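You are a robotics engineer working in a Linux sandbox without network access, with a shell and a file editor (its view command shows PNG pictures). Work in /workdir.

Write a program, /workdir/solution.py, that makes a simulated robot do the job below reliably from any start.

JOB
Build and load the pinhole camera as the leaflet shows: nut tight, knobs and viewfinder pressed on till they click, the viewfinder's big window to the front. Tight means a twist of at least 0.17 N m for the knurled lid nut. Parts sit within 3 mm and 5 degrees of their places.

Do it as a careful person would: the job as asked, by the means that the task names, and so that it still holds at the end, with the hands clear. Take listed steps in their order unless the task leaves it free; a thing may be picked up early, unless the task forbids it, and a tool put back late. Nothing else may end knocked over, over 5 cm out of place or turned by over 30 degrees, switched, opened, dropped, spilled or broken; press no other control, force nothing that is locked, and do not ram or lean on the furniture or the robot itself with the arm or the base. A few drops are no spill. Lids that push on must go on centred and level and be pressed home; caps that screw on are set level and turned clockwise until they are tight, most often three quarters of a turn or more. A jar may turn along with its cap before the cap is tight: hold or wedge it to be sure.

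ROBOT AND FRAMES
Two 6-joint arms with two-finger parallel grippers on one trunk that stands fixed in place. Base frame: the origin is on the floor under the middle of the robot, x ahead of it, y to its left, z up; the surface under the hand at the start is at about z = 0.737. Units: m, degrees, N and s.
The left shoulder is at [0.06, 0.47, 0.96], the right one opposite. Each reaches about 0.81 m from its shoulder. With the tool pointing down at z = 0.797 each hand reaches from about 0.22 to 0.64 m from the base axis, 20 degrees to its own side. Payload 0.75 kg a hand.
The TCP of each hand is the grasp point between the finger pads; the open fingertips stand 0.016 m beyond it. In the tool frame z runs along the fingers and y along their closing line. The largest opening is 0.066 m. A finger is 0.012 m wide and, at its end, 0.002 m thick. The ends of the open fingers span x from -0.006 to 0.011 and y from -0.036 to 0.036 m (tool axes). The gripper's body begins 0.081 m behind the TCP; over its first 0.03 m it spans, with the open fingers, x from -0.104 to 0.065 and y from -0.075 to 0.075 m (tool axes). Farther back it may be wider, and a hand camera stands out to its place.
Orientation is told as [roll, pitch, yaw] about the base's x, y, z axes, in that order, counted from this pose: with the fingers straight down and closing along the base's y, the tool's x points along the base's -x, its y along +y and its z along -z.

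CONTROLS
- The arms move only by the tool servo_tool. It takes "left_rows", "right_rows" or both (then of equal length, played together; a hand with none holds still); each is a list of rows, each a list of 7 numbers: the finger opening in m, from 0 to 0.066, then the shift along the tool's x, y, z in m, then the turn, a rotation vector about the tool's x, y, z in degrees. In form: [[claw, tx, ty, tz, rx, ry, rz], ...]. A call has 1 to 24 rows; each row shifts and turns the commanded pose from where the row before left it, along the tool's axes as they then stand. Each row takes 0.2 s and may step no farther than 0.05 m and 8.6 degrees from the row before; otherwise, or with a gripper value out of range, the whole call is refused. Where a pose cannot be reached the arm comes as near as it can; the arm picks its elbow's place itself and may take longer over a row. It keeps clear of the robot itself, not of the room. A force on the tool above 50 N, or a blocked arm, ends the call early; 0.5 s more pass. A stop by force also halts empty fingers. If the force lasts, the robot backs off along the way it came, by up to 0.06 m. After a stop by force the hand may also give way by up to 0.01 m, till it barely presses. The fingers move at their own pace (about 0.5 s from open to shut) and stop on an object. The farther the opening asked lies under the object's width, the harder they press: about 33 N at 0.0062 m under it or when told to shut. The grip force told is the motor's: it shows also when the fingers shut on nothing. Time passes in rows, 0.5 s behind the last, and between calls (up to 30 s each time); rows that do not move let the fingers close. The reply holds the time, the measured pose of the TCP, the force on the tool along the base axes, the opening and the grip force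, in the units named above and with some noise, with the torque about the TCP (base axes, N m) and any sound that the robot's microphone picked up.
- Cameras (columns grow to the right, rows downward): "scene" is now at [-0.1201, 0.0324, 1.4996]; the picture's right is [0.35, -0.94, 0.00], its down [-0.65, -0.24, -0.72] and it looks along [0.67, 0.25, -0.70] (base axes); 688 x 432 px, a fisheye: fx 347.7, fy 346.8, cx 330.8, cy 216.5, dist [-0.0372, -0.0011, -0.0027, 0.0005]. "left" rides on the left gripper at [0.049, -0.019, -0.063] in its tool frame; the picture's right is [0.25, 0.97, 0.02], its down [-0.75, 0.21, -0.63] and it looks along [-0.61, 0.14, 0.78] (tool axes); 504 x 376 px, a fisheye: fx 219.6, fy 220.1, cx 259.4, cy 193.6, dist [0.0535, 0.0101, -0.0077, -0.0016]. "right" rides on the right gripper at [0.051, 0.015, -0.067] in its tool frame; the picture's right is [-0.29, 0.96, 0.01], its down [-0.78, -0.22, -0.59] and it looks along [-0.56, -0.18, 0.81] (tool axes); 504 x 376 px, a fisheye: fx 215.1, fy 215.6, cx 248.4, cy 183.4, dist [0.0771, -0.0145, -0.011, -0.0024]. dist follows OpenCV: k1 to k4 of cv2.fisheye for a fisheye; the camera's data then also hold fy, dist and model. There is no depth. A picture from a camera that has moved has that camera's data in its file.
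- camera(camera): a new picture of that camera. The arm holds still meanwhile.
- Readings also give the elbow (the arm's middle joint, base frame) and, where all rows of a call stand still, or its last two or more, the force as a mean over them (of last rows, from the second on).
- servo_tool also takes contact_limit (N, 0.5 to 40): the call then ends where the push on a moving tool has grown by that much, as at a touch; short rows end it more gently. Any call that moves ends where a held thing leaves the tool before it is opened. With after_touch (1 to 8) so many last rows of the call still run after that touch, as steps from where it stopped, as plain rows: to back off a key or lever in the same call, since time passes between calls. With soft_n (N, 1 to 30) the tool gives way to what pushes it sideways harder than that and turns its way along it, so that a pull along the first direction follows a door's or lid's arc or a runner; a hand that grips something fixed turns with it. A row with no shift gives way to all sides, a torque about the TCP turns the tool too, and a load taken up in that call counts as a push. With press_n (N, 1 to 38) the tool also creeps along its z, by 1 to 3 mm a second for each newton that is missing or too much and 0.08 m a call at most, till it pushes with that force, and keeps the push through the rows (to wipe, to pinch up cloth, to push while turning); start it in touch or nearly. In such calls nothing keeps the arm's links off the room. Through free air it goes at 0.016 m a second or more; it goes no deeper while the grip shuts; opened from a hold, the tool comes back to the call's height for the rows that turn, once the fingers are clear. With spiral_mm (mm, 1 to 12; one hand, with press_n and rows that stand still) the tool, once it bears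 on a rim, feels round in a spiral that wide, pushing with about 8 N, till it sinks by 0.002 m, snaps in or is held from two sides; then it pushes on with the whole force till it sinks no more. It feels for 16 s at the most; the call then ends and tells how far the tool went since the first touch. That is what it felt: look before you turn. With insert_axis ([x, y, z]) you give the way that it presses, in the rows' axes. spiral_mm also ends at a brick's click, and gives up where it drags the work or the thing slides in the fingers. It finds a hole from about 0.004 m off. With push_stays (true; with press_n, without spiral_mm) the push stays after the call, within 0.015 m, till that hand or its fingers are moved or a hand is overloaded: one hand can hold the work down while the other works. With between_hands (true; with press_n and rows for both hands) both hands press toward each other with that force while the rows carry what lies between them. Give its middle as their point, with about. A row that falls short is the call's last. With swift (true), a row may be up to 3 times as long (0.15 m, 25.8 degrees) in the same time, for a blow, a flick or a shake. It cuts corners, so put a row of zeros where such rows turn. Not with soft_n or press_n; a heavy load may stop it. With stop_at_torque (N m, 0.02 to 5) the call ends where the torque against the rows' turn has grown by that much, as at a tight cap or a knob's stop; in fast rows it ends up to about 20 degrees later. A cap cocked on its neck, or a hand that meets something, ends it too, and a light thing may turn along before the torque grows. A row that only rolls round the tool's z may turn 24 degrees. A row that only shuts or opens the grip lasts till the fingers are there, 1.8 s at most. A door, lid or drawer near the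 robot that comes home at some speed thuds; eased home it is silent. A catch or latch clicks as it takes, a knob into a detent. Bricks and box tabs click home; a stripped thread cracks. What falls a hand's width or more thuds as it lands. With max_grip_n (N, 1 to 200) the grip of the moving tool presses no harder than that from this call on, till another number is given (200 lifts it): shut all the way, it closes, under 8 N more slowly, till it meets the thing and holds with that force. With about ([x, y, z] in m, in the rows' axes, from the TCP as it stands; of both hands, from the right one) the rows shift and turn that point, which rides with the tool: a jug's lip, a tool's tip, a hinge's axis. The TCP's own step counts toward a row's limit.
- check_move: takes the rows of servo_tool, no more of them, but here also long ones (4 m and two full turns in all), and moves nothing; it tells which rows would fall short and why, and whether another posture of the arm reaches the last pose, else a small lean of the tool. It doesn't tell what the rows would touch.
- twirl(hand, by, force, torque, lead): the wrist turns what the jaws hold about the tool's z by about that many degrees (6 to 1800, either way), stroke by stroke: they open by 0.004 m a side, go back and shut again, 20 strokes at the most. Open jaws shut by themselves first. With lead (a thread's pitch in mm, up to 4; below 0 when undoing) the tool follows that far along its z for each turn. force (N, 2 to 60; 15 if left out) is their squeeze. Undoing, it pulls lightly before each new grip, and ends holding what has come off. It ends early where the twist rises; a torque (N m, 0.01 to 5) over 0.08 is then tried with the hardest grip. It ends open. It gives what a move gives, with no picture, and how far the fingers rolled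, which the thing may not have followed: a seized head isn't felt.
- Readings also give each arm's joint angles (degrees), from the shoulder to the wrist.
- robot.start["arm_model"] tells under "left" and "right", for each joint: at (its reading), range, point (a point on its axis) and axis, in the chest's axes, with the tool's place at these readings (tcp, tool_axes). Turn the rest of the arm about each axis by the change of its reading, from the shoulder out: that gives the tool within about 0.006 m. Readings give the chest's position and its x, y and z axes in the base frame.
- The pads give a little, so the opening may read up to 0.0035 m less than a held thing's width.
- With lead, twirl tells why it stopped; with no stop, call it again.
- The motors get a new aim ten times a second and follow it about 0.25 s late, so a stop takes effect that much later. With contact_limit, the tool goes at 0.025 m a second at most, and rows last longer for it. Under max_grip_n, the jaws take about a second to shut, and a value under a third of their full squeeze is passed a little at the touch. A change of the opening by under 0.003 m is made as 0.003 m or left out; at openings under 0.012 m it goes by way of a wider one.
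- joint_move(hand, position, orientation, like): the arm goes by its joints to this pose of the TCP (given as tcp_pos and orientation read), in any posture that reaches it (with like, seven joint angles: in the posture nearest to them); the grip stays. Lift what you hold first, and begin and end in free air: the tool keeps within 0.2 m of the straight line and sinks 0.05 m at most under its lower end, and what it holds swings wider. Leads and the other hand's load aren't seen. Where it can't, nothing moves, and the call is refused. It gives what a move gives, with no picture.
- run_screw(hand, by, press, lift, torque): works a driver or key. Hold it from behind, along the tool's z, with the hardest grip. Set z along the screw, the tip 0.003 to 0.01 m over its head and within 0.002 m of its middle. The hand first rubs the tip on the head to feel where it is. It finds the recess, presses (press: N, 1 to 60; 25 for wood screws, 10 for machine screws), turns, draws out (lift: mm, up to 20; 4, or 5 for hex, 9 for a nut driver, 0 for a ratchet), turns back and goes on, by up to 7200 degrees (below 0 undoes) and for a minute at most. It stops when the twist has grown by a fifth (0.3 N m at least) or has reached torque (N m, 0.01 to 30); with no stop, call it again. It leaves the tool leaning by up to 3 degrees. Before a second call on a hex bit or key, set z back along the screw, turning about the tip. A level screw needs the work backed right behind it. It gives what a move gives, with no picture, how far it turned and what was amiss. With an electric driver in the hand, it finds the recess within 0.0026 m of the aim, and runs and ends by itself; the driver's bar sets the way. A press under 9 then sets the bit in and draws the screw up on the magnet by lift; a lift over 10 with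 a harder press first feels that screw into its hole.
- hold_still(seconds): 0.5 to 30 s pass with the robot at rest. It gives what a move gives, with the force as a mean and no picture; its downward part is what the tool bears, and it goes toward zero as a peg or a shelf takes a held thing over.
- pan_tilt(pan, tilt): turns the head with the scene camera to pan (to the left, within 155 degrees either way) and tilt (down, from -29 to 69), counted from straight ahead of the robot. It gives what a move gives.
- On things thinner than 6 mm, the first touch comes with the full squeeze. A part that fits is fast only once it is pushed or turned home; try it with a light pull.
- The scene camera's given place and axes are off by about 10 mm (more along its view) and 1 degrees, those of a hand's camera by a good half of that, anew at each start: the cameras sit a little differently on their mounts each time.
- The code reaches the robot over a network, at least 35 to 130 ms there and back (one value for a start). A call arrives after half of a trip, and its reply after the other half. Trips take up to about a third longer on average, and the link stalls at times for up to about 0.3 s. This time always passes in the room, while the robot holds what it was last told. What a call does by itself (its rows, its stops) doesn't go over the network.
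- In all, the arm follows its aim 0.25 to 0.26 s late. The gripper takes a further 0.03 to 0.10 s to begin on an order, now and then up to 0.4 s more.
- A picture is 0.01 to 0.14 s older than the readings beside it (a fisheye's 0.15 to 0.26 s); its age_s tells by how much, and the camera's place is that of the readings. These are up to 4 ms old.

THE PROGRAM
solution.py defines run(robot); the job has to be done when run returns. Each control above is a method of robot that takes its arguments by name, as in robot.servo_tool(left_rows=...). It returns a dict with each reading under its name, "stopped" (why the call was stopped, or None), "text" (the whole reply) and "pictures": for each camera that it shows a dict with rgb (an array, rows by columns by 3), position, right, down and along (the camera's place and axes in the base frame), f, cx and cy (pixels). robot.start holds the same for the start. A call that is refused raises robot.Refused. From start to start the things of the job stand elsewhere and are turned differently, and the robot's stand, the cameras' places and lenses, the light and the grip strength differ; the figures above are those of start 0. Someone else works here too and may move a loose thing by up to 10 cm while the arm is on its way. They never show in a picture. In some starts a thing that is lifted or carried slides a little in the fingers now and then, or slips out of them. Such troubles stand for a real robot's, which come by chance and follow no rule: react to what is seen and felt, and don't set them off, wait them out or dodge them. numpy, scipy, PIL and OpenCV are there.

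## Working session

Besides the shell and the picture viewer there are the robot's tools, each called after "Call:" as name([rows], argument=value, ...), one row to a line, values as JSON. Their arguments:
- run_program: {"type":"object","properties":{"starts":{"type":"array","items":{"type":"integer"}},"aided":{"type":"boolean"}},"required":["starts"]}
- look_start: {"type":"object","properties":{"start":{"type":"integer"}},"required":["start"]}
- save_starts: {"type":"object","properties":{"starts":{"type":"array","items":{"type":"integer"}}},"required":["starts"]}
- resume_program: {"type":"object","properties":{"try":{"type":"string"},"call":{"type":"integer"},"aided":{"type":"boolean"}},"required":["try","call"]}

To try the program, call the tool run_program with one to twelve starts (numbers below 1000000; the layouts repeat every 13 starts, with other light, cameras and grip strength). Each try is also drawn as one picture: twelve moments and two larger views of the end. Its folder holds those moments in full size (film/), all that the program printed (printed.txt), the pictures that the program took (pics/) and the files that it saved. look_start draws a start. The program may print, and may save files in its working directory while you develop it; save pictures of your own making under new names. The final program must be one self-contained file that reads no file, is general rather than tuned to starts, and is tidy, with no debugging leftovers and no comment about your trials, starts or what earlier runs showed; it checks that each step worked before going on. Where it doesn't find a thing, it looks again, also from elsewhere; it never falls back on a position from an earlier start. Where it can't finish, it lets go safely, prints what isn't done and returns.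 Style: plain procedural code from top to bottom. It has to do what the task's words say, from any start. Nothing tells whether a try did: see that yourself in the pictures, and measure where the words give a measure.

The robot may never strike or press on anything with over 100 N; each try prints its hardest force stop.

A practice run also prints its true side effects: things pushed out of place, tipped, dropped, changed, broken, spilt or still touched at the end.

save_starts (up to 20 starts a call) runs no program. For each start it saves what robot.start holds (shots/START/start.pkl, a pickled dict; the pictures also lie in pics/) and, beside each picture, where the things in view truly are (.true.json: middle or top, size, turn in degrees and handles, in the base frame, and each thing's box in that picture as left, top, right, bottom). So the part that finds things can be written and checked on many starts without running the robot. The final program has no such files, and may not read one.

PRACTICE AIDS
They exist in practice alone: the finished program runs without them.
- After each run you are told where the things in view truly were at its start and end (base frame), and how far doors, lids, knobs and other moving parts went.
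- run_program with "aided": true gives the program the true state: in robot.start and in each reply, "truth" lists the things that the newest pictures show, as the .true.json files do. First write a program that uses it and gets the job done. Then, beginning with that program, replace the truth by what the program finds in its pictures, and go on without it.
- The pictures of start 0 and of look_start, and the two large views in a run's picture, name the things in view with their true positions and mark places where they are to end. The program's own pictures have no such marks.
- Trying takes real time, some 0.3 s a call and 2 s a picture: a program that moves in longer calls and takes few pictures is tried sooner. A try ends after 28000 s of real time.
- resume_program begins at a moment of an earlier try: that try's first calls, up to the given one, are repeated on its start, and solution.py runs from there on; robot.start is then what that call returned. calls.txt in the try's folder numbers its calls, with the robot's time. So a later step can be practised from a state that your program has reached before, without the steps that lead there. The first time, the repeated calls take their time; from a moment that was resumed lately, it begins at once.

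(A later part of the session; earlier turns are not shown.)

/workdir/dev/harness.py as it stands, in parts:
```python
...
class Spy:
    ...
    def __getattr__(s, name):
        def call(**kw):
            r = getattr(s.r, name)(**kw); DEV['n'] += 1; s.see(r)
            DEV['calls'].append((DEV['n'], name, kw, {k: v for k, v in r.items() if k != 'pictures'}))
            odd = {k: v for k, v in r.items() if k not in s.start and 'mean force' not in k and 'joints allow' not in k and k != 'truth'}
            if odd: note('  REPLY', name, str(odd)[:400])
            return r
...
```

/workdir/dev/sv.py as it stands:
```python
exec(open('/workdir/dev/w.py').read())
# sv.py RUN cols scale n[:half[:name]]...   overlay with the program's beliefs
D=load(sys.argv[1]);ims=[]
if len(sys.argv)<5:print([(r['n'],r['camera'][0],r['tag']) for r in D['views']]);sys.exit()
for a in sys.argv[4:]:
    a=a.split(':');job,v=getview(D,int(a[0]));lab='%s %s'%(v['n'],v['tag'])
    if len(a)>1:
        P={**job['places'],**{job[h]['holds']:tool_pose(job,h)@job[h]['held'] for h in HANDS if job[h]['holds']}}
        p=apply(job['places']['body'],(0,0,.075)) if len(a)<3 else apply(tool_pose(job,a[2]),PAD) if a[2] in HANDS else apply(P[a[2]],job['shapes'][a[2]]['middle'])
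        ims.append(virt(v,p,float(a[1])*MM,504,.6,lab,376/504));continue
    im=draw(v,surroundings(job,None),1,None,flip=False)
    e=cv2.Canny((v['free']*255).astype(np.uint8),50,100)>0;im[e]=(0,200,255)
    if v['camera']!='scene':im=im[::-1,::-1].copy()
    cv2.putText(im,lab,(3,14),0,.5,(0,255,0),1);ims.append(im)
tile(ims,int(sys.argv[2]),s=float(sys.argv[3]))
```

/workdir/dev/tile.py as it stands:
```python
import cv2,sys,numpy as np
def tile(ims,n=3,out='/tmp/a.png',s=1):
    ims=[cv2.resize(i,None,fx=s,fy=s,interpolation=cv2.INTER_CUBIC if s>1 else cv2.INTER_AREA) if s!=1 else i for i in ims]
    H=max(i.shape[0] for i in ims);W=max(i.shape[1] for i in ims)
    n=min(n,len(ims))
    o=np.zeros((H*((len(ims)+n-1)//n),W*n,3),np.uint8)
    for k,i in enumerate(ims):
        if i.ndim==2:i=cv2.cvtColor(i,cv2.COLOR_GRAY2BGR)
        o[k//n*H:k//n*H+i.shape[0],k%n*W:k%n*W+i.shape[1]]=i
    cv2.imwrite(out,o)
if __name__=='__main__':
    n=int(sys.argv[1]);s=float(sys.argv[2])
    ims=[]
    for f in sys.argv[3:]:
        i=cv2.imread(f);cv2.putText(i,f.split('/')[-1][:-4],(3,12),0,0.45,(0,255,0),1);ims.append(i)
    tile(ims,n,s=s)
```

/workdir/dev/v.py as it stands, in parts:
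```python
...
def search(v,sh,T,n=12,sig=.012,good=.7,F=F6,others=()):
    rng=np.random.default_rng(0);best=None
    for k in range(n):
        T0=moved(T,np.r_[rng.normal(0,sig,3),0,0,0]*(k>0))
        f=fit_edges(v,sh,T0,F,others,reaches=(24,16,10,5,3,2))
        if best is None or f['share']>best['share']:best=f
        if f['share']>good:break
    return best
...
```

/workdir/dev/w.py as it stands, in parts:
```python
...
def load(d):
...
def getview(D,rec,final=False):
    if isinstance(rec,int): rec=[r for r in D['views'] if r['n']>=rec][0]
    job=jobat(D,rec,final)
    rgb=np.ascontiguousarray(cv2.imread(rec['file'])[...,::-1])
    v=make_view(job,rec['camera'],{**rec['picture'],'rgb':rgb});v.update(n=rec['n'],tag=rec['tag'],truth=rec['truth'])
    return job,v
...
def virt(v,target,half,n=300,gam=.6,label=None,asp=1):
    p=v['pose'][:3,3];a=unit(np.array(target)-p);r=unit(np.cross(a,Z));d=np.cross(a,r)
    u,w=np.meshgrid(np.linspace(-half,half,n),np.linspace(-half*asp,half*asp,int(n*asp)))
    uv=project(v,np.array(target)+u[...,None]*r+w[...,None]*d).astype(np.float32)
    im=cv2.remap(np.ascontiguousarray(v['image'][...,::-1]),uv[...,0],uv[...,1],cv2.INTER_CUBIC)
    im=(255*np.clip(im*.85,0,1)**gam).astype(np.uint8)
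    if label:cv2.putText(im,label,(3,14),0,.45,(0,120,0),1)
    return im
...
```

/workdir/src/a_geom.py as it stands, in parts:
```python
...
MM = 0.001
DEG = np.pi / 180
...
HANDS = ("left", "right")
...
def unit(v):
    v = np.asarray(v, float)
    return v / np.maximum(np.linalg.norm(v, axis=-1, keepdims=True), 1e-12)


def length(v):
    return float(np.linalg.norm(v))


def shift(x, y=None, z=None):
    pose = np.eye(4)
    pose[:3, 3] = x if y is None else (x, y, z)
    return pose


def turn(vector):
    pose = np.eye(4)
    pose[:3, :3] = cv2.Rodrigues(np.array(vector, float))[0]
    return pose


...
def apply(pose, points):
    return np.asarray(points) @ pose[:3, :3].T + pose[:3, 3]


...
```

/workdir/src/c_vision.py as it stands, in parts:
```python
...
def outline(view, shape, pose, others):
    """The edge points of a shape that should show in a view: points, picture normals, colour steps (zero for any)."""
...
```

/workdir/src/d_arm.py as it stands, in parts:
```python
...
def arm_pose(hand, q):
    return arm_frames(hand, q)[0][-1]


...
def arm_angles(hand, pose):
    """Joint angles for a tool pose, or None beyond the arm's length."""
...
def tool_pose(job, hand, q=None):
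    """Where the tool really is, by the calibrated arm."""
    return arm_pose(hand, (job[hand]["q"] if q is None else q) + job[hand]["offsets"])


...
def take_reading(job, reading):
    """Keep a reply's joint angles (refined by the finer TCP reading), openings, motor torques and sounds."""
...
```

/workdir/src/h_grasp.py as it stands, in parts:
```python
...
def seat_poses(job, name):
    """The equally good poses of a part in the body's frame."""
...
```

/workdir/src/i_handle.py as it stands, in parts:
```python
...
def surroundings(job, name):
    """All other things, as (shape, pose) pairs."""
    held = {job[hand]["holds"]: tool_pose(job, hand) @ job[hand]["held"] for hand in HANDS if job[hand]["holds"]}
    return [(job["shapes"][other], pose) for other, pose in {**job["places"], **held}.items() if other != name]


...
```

```bash
cd /workdir && sed -i "s/and k != 'truth'}/and k not in ('truth', 'taken')}/" dev/harness.py && cat > n <<'E'
#!/usr/bin/env python3
# ./n 019_5 [from [to [exclude-regex]]]
import sys,glob,re
d=sorted(glob.glob('/workdir/runs/'+sys.argv[1].replace('_','_start')))[-1]
A=sys.argv[2:]+[None]*3
def f(m):
    return '['+' '.join(('%.1f'%float(x)).replace('-0.0','0').replace('.0','') if re.match(r'^-?[\d.]+(e-?\d+)?$',x) else x for x in m.group(1).replace(',',' ').split())+']'
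for l in open(d+'/notes.txt').read().split('\n'):
    k=l.split(' ')[0]
    if not k.isdigit() or "'taken'" in l or not int(A[0] or 0)<=int(k)<=int(A[1] or 1e9) or (A[2] and re.search(A[2],l)): continue
    print(re.sub(' +',' ',re.sub(r'\[([^\[\]]*)\]',f,l)))
if not A[1]: print(open(d+'/printed.txt').read(),end='')
E
./n 019_5 424 592 ' (rub|hover) '; echo; ./n 019_1 | grep -E 'lid|REPLY' | cut -c1-250 | head -12
```

```text
424 seat nut 0.00567 0
435 sight 3 0.598 [2.6 0.4 -3.7 1.2 1.6 0] body [0.6 1.5 -0.7]
438 landed [1.6 -0.8 2.8 -0.6 -0.7 0.5] lead [-0.1 0 -0.7 0.1 0.2 0.1] F [-7.7 -13.9 3.5] Tz -0.01 w 18.8 q6 3.26
439 sunk [1.5 -0.8 2.7 -0.7 -0.7 0.5] lead [-0.1 0.7 -0.4 -0.1 -0.2 0.1] F [-12.1 -20.6 10.2] Tz -0.03 w 18.8 q6 3.27
440 TRUE nut [0.5 -2 89.1] yaw 110 tilt 1 foot 80 body [0.3 0 0.8] -75
443 place body 0.825 344 [-0.5 -3 0.1] [-0.6 -0.2 0.9]
449 steady 50 0 53.8
449 steady True
450 REPLY twirl {'fingers rolled': 86.0, 'strokes': 2}
450 twirl [1.6 1.2 3.4 -3.4 -1.5 -75.4] lead [-0.1 -0.9 -0.3 -0.1 0 0.1] F [6.4 11.3 1.7] Tz -0.1 w 30.5 q6 77.6
451 TRUE nut [0.3 -3 89.1] yaw 72 tilt 0 foot 80 body [0.3 0 0.8] -75
457 place body 0.676 532 [-1.3 -1 1.1] [0.8 0 -0.2]
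457 TRUE nut [0.3 -3 89.1] yaw 72 tilt 0 foot 80 body [0.3 0 0.8] -75
457 done nut True
457 plan knob right 0.408 7.5
462 place knob 0.975 48 [-1.5 -0.3 -3.9] [0.1 0 0]
470 closed knob 19.6 21.2 [1 -0.1 -0.1]
471 seat knob 0.144 0
481 sight 3 0.756 [0.6 0.2 0.6 2 0.7 0] body [0.2 0.1 0.3]
494 sight 3 0.925 [0 0 -0.3 -0.8 -1.2 0] body [0.1 -1.8 0.6]
494 entered [0 0.5 6.8 -0.3 0.9 -0.5] [14.4]
495 sunk [1.3 -0.9 1 -0.6 0.5 -0.5] lead [-0.2 0.2 -0.1 -0.1 -0.3 0.3] F [-8.9 -15.8 3.7] Tz -0.06 w 19.6 q6 5.78
496 sunk [0.8 -0.4 1 -0.5 0.6 -0.5] lead [-0.2 0.7 0 -0.2 -0.1 0.3] F [3.6 8.9 12.3] Tz -0.08 w 19.6 q6 5.78
497 push 4 [0.5 -0.4 0.9 -0.3 0.7 -0.5] lead [-0.2 1.8 0.1 -0.2 0.3 0.4] F [9 18.9 19.7] Tz 0.02 w 19.6 q6 5.72
498 push 8 [0.4 -0.6 0.8 -0.3 0.7 -0.4] lead [-0.2 2.9 0.3 -0.2 0.4 0.3] F [5.4 12.3 23.1] Tz -0.01 w 19.6 q6 5.73
499 REPLY servo_tool {'heard': 'snap'}
499 push 12 [0.5 -1.1 0 -0.3 0.6 -0.4] lead [-0.3 3.9 0.5 -0.1 0.6 0.3] F [-5.7 -9.3 24.8] Tz -0.02 w 19.6 q6 5.8
500 push 16 [0.4 -1.3 0 -0.3 0.6 -0.3] lead [-0.3 4.9 0.8 -0.1 0.6 0.3] F [-5 -8.5 30.8] Tz -0.05 w 19.6 q6 5.75
501 push 20 [0.2 -1.3 -0.1 -0.3 0.6 -0.3] lead [-0.3 5.9 1.1 -0.1 0.7 0.3] F [-1.3 -1.6 38.5] Tz -0.01 w 19.6 q6 5.76
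502 push 24 [0.2 -1.4 -0.1 -0.3 0.5 -0.3] lead [-0.3 6.9 1.5 -0.1 0.8 0.3] F [-5.8 -11.3 42.3] Tz -0.04 w 19.6 q6 5.74
503 REPLY servo_tool {'stops so far': '1, the hardest at 50 N', 'stopped in row 5 (right hand)': 'the force on the tool passed its limit at 50 N (the readings are from after the stop); the commanded pose is now the measured one'}
503 push 28 [1 -0.8 0 -0.4 0.5 -0.4] lead [-0.2 11.4 3.1 -0.2 -0.4 0.3] F [-8.2 -14.8 47.5] Tz -0.06 w 19.6 q6 5.77
504 REPLY servo_tool {'stops so far': '1, the hardest at 50 N'}
504 push 32 [1.7 -1.5 3.7 -0.6 0.3 -0.5] lead [-0.2 9.1 2.5 -0.1 -0.1 0.2] F [8.6 17.4 -10.1] Tz 0.01 w 19.6 q6 5.85
505 REPLY servo_tool {'stops so far': '1, the hardest at 50 N'}
505 push 36 [1.5 -1.9 3.6 -0.6 0.3 -0.5] lead [-0.3 10.1 2.8 -0.2 0 0.2] F [11.9 24.1 -4.7] Tz 0.02 w 19.6 q6 5.86
506 REPLY servo_tool {'stops so far': '1, the hardest at 50 N'}
508 REPLY servo_tool {'heard': 'thud', 'stops so far': '1, the hardest at 50 N'}
509 REPLY servo_tool {'stops so far': '1, the hardest at 50 N'}
510 REPLY servo_tool {'stops so far': '1, the hardest at 50 N'}
511 place body 0.234 80 [10.3 14 0.6] [-0.1 0.1 4.2]
511 TRUE knob [-55.2 5.7 79.8] yaw 44 tilt 0 foot 64 body [0.3 0 0.8] -79
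511 done knob True
511 plan second knob right 0.0983 0
512 REPLY servo_tool {'stops so far': '1, the hardest at 50 N'}
513 REPLY servo_tool {'stops so far': '1, the hardest at 50 N'}
514 place second knob 0.983 54 [-1.3 -2.3 -2.8] [0.1 0 0]
515 REPLY servo_tool {'stops so far': '1, the hardest at 50 N'}
516 REPLY servo_tool {'stops so far': '1, the hardest at 50 N'}
517 REPLY servo_tool {'stops so far': '1, the hardest at 50 N'}
518 REPLY servo_tool {'stops so far': '1, the hardest at 50 N'}
519 REPLY servo_tool {'stops so far': '1, the hardest at 50 N'}
520 REPLY servo_tool {'stops so far': '1, the hardest at 50 N'}
521 REPLY servo_tool {'stops so far': '1, the hardest at 50 N'}
522 REPLY servo_tool {'stops so far': '1, the hardest at 50 N'}
523 REPLY servo_tool {'stops so far': '1, the hardest at 50 N'}
524 REPLY servo_tool {'stops so far': '1, the hardest at 50 N'}
525 REPLY servo_tool {'stops so far': '1, the hardest at 50 N'}
526 REPLY servo_tool {'stops so far': '1, the hardest at 50 N'}
527 REPLY servo_tool {'stops so far': '1, the hardest at 50 N'}
528 REPLY servo_tool {'stops so far': '1, the hardest at 50 N'}
529 REPLY servo_tool {'stops so far': '1, the hardest at 50 N'}
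530 REPLY servo_tool {'stops so far': '1, the hardest at 50 N'}
531 REPLY servo_tool {'stops so far': '1, the hardest at 50 N'}
532 REPLY servo_tool {'stops so far': '1, the hardest at 50 N'}
532 closed second knob 14.8 21.2 [12.8 6.3 9.3]
533 REPLY servo_tool {'stops so far': '1, the hardest at 50 N'}
534 REPLY servo_tool {'stops so far': '1, the hardest at 50 N'}
534 no pick
534 plan finder left 0.861 7.5
535 REPLY servo_tool {'stops so far': '1, the hardest at 50 N'}
536 REPLY servo_tool {'stops so far': '1, the hardest at 50 N'}
537 place finder 0.743 226 [1.4 0.6 -3.9] [0.7 -0.6 0.1]
538 REPLY servo_tool {'stops so far': '1, the hardest at 50 N'}
539 REPLY servo_tool {'stops so far': '1, the hardest at 50 N'}
540 REPLY servo_tool {'stops so far': '1, the hardest at 50 N'}
541 REPLY servo_tool {'stops so far': '1, the hardest at 50 N'}
542 REPLY servo_tool {'stops so far': '1, the hardest at 50 N'}
543 REPLY servo_tool {'stops so far': '1, the hardest at 50 N'}
544 REPLY servo_tool {'stops so far': '1, the hardest at 50 N'}
544 closed finder 24.4 25.1 [0.4 1.1 -1.1]
545 REPLY servo_tool {'stops so far': '1, the hardest at 50 N'}
545 seat finder 0.15 0
546 REPLY servo_tool {'stops so far': '1, the hardest at 50 N'}
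547 REPLY servo_tool {'stops so far': '1, the hardest at 50 N'}
548 REPLY servo_tool {'stops so far': '1, the hardest at 50 N'}
550 REPLY servo_tool {'stops so far': '1, the hardest at 50 N'}
551 REPLY servo_tool {'stops so far': '1, the hardest at 50 N'}
553 REPLY servo_tool {'stops so far': '1, the hardest at 50 N'}
554 REPLY servo_tool {'stops so far': '1, the hardest at 50 N'}
555 sight: too few views
557 REPLY servo_tool {'stops so far': '1, the hardest at 50 N'}
559 REPLY servo_tool {'stops so far': '1, the hardest at 50 N'}
560 REPLY servo_tool {'stops so far': '1, the hardest at 50 N'}
561 sight: too few views
563 REPLY servo_tool {'stops so far': '1, the hardest at 50 N'}
565 REPLY servo_tool {'stops so far': '1, the hardest at 50 N'}
566 REPLY servo_tool {'stops so far': '1, the hardest at 50 N'}
567 sight: too few views
569 REPLY servo_tool {'stops so far': '1, the hardest at 50 N'}
571 REPLY servo_tool {'stops so far': '1, the hardest at 50 N'}
572 REPLY servo_tool {'stops so far': '1, the hardest at 50 N'}
573 sight: too few views
574 REPLY servo_tool {'stops so far': '1, the hardest at 50 N'}
574 sunk [0.8 0.9 12 0.1 -0.1 -0.2] lead [0.1 -0.1 -0.7 -0.5 0.3 0.6] F [0.6 -1.1 5.1] Tz 0.04 w 24.4 q6 -17.3
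575 REPLY servo_tool {'stops so far': '1, the hardest at 50 N'}
575 sunk [0 0.6 8.4 0 0.3 -0.2] lead [0.1 -0.1 -0.6 -0.4 0.4 0.6] F [1.3 -2.3 5.3] Tz 0.02 w 24.4 q6 -17.3
576 REPLY servo_tool {'stops so far': '1, the hardest at 50 N'}
576 sunk [-0.7 0.3 5.1 -0.1 0.7 -0.2] lead [0.1 0 -0.6 -0.4 0.4 0.6] F [1.4 -2.3 5.3] Tz 0.05 w 24.4 q6 -17.3
577 REPLY servo_tool {'stops so far': '1, the hardest at 50 N'}
577 sunk [-0.7 0.3 4.7 -0.1 0.7 -0.2] lead [0.1 0.3 -0.7 -0.4 0.4 0.6] F [-0.5 0.2 6.2] Tz 0.02 w 24.4 q6 -17.3
578 REPLY servo_tool {'stops so far': '1, the hardest at 50 N'}
578 push 4 [-1 0.5 4.1 0 0.8 -0.2] lead [0.1 1.2 -0.4 -0.3 0.5 0.5] F [-1.1 1.6 13] Tz -0.05 w 24.4 q6 -17.2
579 REPLY servo_tool {'stops so far': '1, the hardest at 50 N'}
579 push 8 [-0.5 -0.5 3.9 -0.2 0.7 -0.2] lead [0 2 -0.2 -0.6 0.7 0.7] F [-2 2.2 18.5] Tz -0.02 w 24.4 q6 -17.4
580 REPLY servo_tool {'stops so far': '1, the hardest at 50 N'}
580 push 12 [-0.8 -0.8 3.8 0 0.8 -0.3] lead [-0.1 2.9 0.1 -0.4 0.7 0.5] F [-4.2 6.1 24] Tz 0.01 w 24.4 q6 -17.2
581 REPLY servo_tool {'stops so far': '1, the hardest at 50 N'}
581 push 16 [-0.6 -1.6 3.8 -0.2 0.8 -0.3] lead [-0.1 3.8 0.4 -0.6 0.8 0.6] F [-1.7 0.1 31.2] Tz -0.02 w 24.4 q6 -17.3
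582 REPLY servo_tool {'stops so far': '1, the hardest at 50 N'}
582 push 20 [-1.2 -3.1 3.4 -0.4 1 -0.6] lead [-0.2 4.6 0.7 -0.8 0.6 0.8] F [-10.3 12.9 34.9] Tz -0.04 w 24.4 q6 -17.5
583 REPLY servo_tool {'stops so far': '1, the hardest at 50 N'}
583 push 24 [-0.7 -3.2 3.3 -0.4 0.9 -0.3] lead [-0.2 5.5 0.9 -0.8 0.8 0.5] F [-6.5 6.1 43.4] Tz -0.08 w 24.4 q6 -17.2
584 REPLY servo_tool {'stops so far': '2, the hardest at 50 N', 'stopped in row 4 (left hand)': 'the force on the tool passed its limit at 50 N (the readings are from after the stop); the commanded pose is now the measured one'}
584 push 28 [-0.8 -5.2 3.8 -0.6 0.9 -0.5] lead [0.1 9.5 1.6 -0.4 0.4 0.6] F [-11.7 13.9 46] Tz -0.05 w 24.4 q6 -17.3
585 REPLY servo_tool {'stops so far': '2, the hardest at 50 N'}
585 push 32 [-1.6 -0.4 10.4 0.1 0.7 -0.5] lead [-0.1 8.1 1.4 -0.4 0.4 0.6] F [2.4 -5.5 -7.6] Tz 0.07 w 24.4 q6 -17.3
586 REPLY servo_tool {'stops so far': '2, the hardest at 50 N'}
586 push 36 [-1.8 0.4 10.3 0.1 0.7 -0.5] lead [0.1 8.9 1.7 -0.4 0.6 0.8] F [7.5 -12.4 -0.7] Tz 0.07 w 24.4 q6 -17.5
587 REPLY servo_tool {'stops so far': '2, the hardest at 50 N'}
589 REPLY servo_tool {'stops so far': '2, the hardest at 50 N'}
590 REPLY servo_tool {'stops so far': '2, the hardest at 50 N'}
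591 REPLY servo_tool {'stops so far': '2, the hardest at 50 N'}
592 place body 0.137 358 [12 -10.5 -1.1] [0.3 0.9 5.2]
592 TRUE finder [197.3 -125.9 10.2] yaw 23 tilt 180 foot 0 body [0.3 0 0.8] -79
592 done finder True
592 cpu 42.3

493 plan lid right 0.649 0
497 place lid 0.555 271 [0.1 0 0.2] [-0.1 -0.4 -0.9]
507 closed lid 55.1 55.9 [-0.2 0.2 0.6]
508 seat lid 0.0746 0
547 TRUE lid [-0.8 0.4 79.6] yaw 0 tilt 0 foot 73 body [0.3 0 0.8] -74
547 done lid True
613 REPLY twirl {'fingers rolled': 18.0, 'strokes': 1}
665 REPLY servo_tool {'heard': 'snap'}
667 REPLY servo_tool {'stops so far': '1, the hardest at 50 N', 'stopped in row 4 (right hand)': 'the force on the tool passed its limit at 50 N (the readings are from after the stop); the commanded pose is now the measured one'}
668 REPLY servo_tool {'stops so far': '2, the hardest at 50 N', 'stopped in row 14 (right hand)': 'the force on the tool passed its limit at 50 N (the readings are from after the stop); the commanded pose is now the measured one'}
669 REPLY servo_tool {'stops so far': '3, the hardest at 50 N', 'stopped in row 19 (right hand)': 'the force on the tool passed its limit at 50 N (the readings are from after the stop); the commanded pose is now the measured one'}
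670 REPLY servo_tool {'stops so far': '4, the hardest at 50 N', 'stopped in row 14 (right hand)': 'the force on the tool passed its limit at 50 N (the readings are from after the stop); the commanded pose is now the measured one'}
```

```bash
cd /workdir
sed -i "s/and k not in ('truth', 'taken')}/and k not in ('truth', 'taken', 'stops so far')}/" dev/harness.py; sed -i "s/\"'taken'\" in l or/\"'taken'\" in l or re.search(r\"{'stops so far': '[^']*'}\",l) or/" n
python3 - <<'E'
exec(open('/workdir/dev/w.py').read())
for r in('019_5','019_1'):
    D=load(r)
    for n,name,kw,rep in D['calls']:
        if name=='twirl':
            print(kw,[l for l in rep['text'].split('\n') if not l.startswith(('left','chest','head'))]);p=D['calls'][n-2][3];print(p['clock'],p['right_joint angles'],p['right_ft_torque'],p['right_tcp_pos'])
E
./n 019_1 590 625 ' (hover) '
```

```text
{'hand': 'right', 'by': 360, 'force': 15, 'torque': 0.25, 'lead': 1.0} ['clock: 964.6', 'right_tcp_pos: [0.3305, 0.0074, 0.8413]', 'right_orientation: [-0.7, 1.2, -17.8]', 'right_force: [7.5, 10.9, 1.7]', 'right_mean force: [6.39, 11.32, 1.74]', 'right_ft_torque: [-0.23, 0.25, -0.1]', 'right_grip_width: 0.0305', 'right_grasp_force: 0.2', 'right_joint angles: [60.1, 47.7, 0.0, 57.1, 1.1, 76.2, 77.6]', 'right_elbow: [0.1911, -0.2431, 1.118]', 'fingers rolled: 86.0', 'strokes: 2', 'stopped: the twist at the wrist rose to the torque asked for']
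948.8 [60.9, 48.0, 0.0, 56.7, 1.2, 74.8, 3.3] [0.29, -0.13, -0.01] [0.3263, 0.0164, 0.8405]
{'hand': 'right', 'by': 360, 'force': 15, 'torque': 0.25, 'lead': 1.0} ['clock: 1220.3', 'right_tcp_pos: [0.3298, 0.0028, 0.849]', 'right_orientation: [-2.6, 1.7, 16.2]', 'right_force: [1.6, 3.0, -0.5]', 'right_mean force: [2.06, 3.07, -0.8]', 'right_ft_torque: [0.05, 0.13, 0.0]', 'right_grip_width: 0.0006', 'right_grasp_force: 0.1', 'right_joint angles: [60.5, 48.0, 0.0, 55.1, -0.6, 79.9, 44.4]', 'right_elbow: [0.189, -0.2411, 1.117]', 'fingers rolled: 18.0', 'strokes: 1', 'stopped: the grip shut on nothing']
1202.2 [60.7, 47.5, 0.0, 57.0, -0.3, 77.3, -3.1] [0.3, -0.27, 0.04] [0.3281, 0.0056, 0.8441]
597 sight 3 0.4 [-1.8 -1 -1.8 -0.8 0.8 0] body [0.6 0.4 -0.2]
600 rub -6.3 [-0.1 0.5 -0.2] -3.77
600 landed [1.6 -1.1 5.7 -0.6 -0.1 0.2] lead [0.1 0.1 -0.6 0.1 0.4 -0.1] F [-5.7 -10.7 5] Tz 0.02 w 19.5 q6 -3.1
601 sunk [1.5 -0.8 5.6 -0.5 -0.1 0.2] lead [0.1 0.6 -0.4 0.1 0.3 -0.1] F [7.2 11.9 16.3] Tz 0.05 w 19.5 q6 -3.11
602 TRUE nut [1.9 -4.5 97.6] yaw 248 tilt 3 foot 91 body [0.3 0 0.8] -74
605 place body 0.849 366 [-1 -1.1 -0.4] [-0.6 0.2 -0.4]
612 steady 50 0 55.9
612 steady True
613 REPLY twirl {'fingers rolled': 18.0, 'strokes': 1}
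613 twirl [2.3 0 10.6 -0.5 -1.3 -47.1] lead [0.1 -1.3 -0.4 0.1 0.2 -0.1] F [2.1 3.1 -0.8] Tz 0 w 0.6 q6 44.4
614 TRUE nut [-4.9 -18.3 90.6] yaw 220 tilt 90 foot 77 body [0.3 0 0.8] -75
620 place body 0.587 495 [2.4 0.8 0] [0.7 -0.9 0.2]
620 TRUE nut [-5.1 -19.2 90.6] yaw 220 tilt 90 foot 77 body [0.3 0 0.8] -75
620 done nut True
620 plan knob right 0.389 7.5
624 place knob 0.932 88 [0.8 0.2 -3.4] [0.1 -0.2 0]
```

```bash
cd /workdir && python3 dev/sv.py 019_1 3 .8 589 592 596 589:30:nut 592:30:nut 596:30:nut; python3 dev/sv.py 019_1 | grep -o "(5[89][0-9], '.'"
```

```text
(591, 'r'
(594, 'l'
(597, 'l'
```

View /tmp/a.png

```text
The path /tmp/a.png does not exist. Please provide a valid path.
```

```bash
cd /workdir && cat > dev/zv.py <<'E'
exec(open('/workdir/dev/w.py').read())
# zv.py RUN half_mm name n...  : zoomed views with the believed outline of name (belief taken from the next view after the last n)
D=load(sys.argv[1]);half=float(sys.argv[2])*MM;name=sys.argv[3];ims=[]
def zoom(job,v,name,pose,half,n=330,others=None):
    c=apply(pose,job['shapes'][name]['middle']);im=virt(v,c,half,n,.6,'%s %s'%(v['n'],v['camera'][0]))
    p=v['pose'][:3,3];a=unit(c-p);r=unit(np.cross(a,Z));d=np.cross(a,r)
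    for x in apply(pose,outline(v,job['shapes'][name],pose,surroundings(job,name) if others is None else others)[0]):
        w=x-p;w=w/(w@a)*length(c-p);cv2.circle(im,(int((w@r/half+1)*n/2),int((w@d/half+1)*n/2)),1,(255,0,255),-1)
    return im
for a in sys.argv[4:]:
    job,v=getview(D,int(a));P={**job['places'],**{job[h]['holds']:tool_pose(job,h)@job[h]['held'] for h in HANDS if job[h]['holds']}}
    ims.append(zoom(job,v,name,P[name] if name in P else job['places']['body']@seat_poses(job,name)[0],half))
tile(ims,min(4,len(ims)))
E
python3 dev/zv.py 019_1 30 nut 591 594 597
```

```text
(no output)
```

View /tmp/a.png

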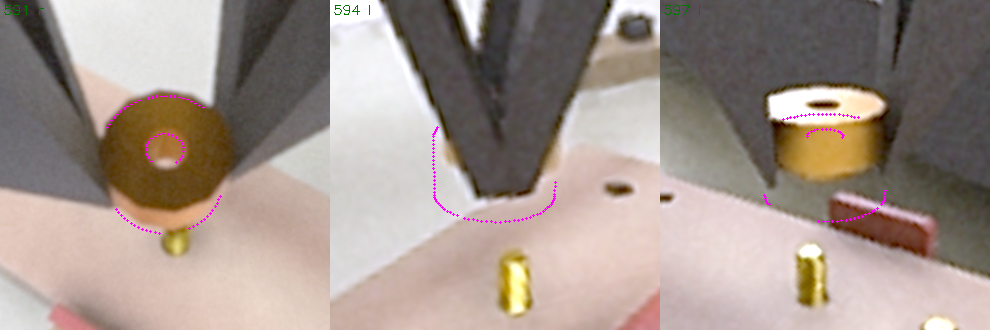

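```bash
cd /workdir && ./n 019_1 369 383; ./n 019_1 93 121 | cut -c1-60 | paste - - ; python3 dev/zv.py 019_1 50 film 378 380 383 
```

```text
369 sight 2 0.801 [0.1 0 -1.1 0.6 0.1 -0.1] body [0.4 -1.2 0.6]
374 hover 5.78 [0.1 0 0 0.1 0.2 -0.1]
375 rub -2.15 [-0.2 -0.5 0] -2.53
376 rub -4.62 [1.3 0.1 0.3] -2.21
383 sight 2 0.852 [-0.3 0.8 -0.7 -3.2 0.9 0.4] body [0.1 0 -0.7]
383 entered [-2.6 -2 59.8 -2.7 2.4 2.1] [64.3]
93 sight 2 0.679 [-0.8 0.5 -1.3 -0.2 -0.4 -0.6] body [1.5 -0	97 hover 4.71 [0.1 -0.1 0 0.2 -0.2 0.2]
98 rub -0.694 [-1.1 0.8 0.3] -3.58	99 rub -0.734 [-0.3 1 0.1] -3.18
100 rub -0.696 [0 0.1 -0.3] -3.2	101 rub -0.742 [-1.4 -0.2 -0.2] -5.46
102 rub -0.746 [1.5 0.1 0.2] -3.66	103 rub -0.876 [-0.4 -0.1 -0.3] -4.88
104 rub -0.975 [-0.2 -0.1 0] -4.45	105 rub -0.974 [-0.2 -0.1 0] -4.44
106 rub -0.888 [0 0.1 0.1] -5.44	107 rub -0.976 [-0.5 -0.2 0.2] -5.37
108 rub -0.917 [0 0 -0.3] -5.41	111 hover 8.39 [-0.2 0.5 0 -0.4 -0.5 -0.2]
112 rub -0.762 [-1.6 3.6 -0.1] -3.42	113 rub -0.634 [-1.2 1.9 0.3] -3.17
114 rub -1.17 [0.1 0.7 -0.2] -4.09	115 rub -2.23 [0 -1.2 0.1] -4.42
121 sight 2 0.712 [-5.1 -0.4 -0.3 0.3 -4.2 0.7] body [-0.3 1	121 entered [5.6 0.7 62.9 -0.6 -3.1 -0.8] [64.3]
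```

View /tmp/a.png

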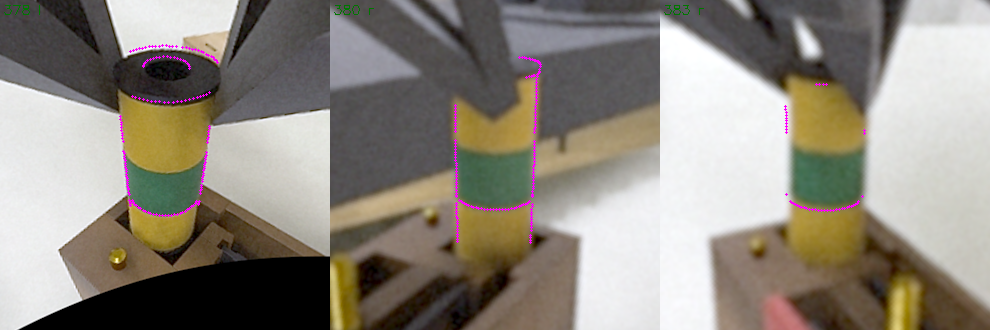

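```bash
cd /workdir && cat > /tmp/t3.py <<'E'
exec(open('/workdir/dev/w.py').read())
np.set_printoptions(precision=2,floatmode='fixed',sign=' ')
def qof(rep,h):
    j={'clicks':0,'left':{},'right':{}};take_reading(j,rep);return j[h]['q']
def daim(kw,h,q):
    T=arm_pose(h,q)
    for r in kw[h+'_rows']:T=T@shift(r[1:4])@turn(np.array(r[4:])*DEG)
    return arm_angles(h,T)-q
for r in sys.argv[1:]:
    D=load(r)
    for l in D['notes']:
        if ' hover ' in l:
            n=int(l.split()[0]);c=D['calls'][n];h='left' if 'left_rows' in c[2] else 'right'
            a=[x for x in D['calls'][:n] if x[1]!='camera'][-1][3]
            q0,q1=qof(a,h),qof(c[3],h);print(n,h[0],'dq',(q1-q0)/DEG,'daim',daim(c[2],h,q0)/DEG,len(c[2][h+'_rows']))
E
python3 /tmp/t3.py 019_5 019_1 | head -26
```

```text
109 l dq [ 0.01  0.76 -0.14  0.06 -0.06 -0.05] daim [ 0.04  1.06 -0.14  0.09 -0.05  0.02] 6
160 l dq [ 0.01  1.26  0.33  0.02 -0.22  0.00] daim [ 0.18  3.98 -0.17  0.07 -0.13  0.10] 13
208 l dq [ 0.03  0.95  0.73 -0.18 -0.04  0.35] daim [-0.02  3.61  0.35  0.13 -0.13  0.09] 12
212 l dq [ 0.00  1.08  0.40 -0.14 -0.50 -0.08] daim [ 0.02  3.74  0.70 -0.13  0.15  0.31] 13
255 l dq [-0.01  1.29  0.02  0.01  0.09  0.01] daim [-0.08  1.31  0.23  0.10  0.11  0.12] 7
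307 l dq [ 0.01  1.69 -0.30 -0.01  0.11  0.04] daim [-0.12  1.17  0.01 -0.09 -0.07 -0.10] 7
356 r dq [-0.08  0.92  0.04  0.31 -0.10 -0.20] daim [-0.01  1.06  0.05 -0.21 -0.18 -0.16] 6
369 r dq [ 0.01  0.53  0.05 -0.00  0.05 -0.07] daim [-0.01  1.07  0.06  0.21  0.10  0.15] 6
486 r dq [-0.06  1.10  0.25  0.03 -0.14 -0.04] daim [-0.07  0.95  0.45 -0.16 -0.03 -0.10] 7
97 l dq [ 0.05  0.82 -0.46 -0.21  0.12 -0.00] daim [ 0.13  3.12 -0.23 -0.12  0.16  0.05] 11
111 l dq [ 0.04  1.21 -0.47  0.02 -0.31 -0.09] daim [-0.07  3.77 -0.65 -0.15  0.18  0.20] 12
141 l dq [ 0.03  0.62 -0.45 -0.17  0.08 -0.04] daim [-0.02  1.34  0.16 -0.04  0.02 -0.02] 7
159 l dq [ 0.04  1.15 -0.64  0.24  0.43 -0.02] daim [-0.02  3.65 -0.19 -0.15 -0.15  0.23] 12
189 l dq [ 0.06  0.83  0.32 -0.11 -0.63  0.03] daim [-0.03  3.57 -0.20 -0.12  0.15  0.03] 12
250 l dq [ 0.04  0.97 -0.00 -0.04 -0.28 -0.11] daim [-0.04  3.58 -0.50 -0.15  0.05  0.11] 11
300 l dq [-0.10  0.05  0.42  0.17 -0.38  0.02] daim [-0.12  0.99  0.75 -0.12  0.21 -0.15] 7
318 l dq [ 0.08  1.45  0.59  0.03 -0.23 -0.06] daim [-0.05  3.62  0.68  0.21  0.15 -0.05] 13
324 l dq [ 0.04  0.34  0.68  0.07 -0.56 -0.01] daim [ 0.02  3.47  0.65 -0.20  0.13  0.02] 13
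374 l dq [-0.13  0.87  0.09  0.13 -0.12 -0.27] daim [ 0.17  1.27  0.43 -0.13 -0.13  0.15] 7
395 l dq [ 0.01  1.53 -0.04  0.02 -0.10  0.08] daim [ 0.08  1.39  0.41 -0.14  0.22 -0.14] 7
454 r dq [-0.16  0.40  0.21 -0.20 -0.22 -0.18] daim [-0.19  2.75 -0.21  0.14  0.07 -0.26] 9
523 r dq [ 0.02  0.88  0.23 -0.07 -0.01  0.05] daim [-0.07  1.28  0.08  0.13 -0.27 -0.15] 7
530 r dq [-0.05  0.39  0.19 -0.01 -0.33 -0.11] daim [ 0.05  0.99  0.21 -0.11 -0.29  0.08] 6
649 r dq [-0.10  1.20 -0.58 -0.10  0.14 -0.10] daim [ 0.10  3.89 -0.03  0.25  0.17 -0.05] 14
709 r dq [ 0.01  1.03 -0.14  0.08  0.26 -0.04] daim [ 0.08  3.62  0.02  0.15 -0.19  0.13] 12
739 r dq [-0.11  1.33  0.17  0.04 -0.34 -0.12] daim [ 0.03  3.79 -0.17 -0.04 -0.25  0.21] 12
```

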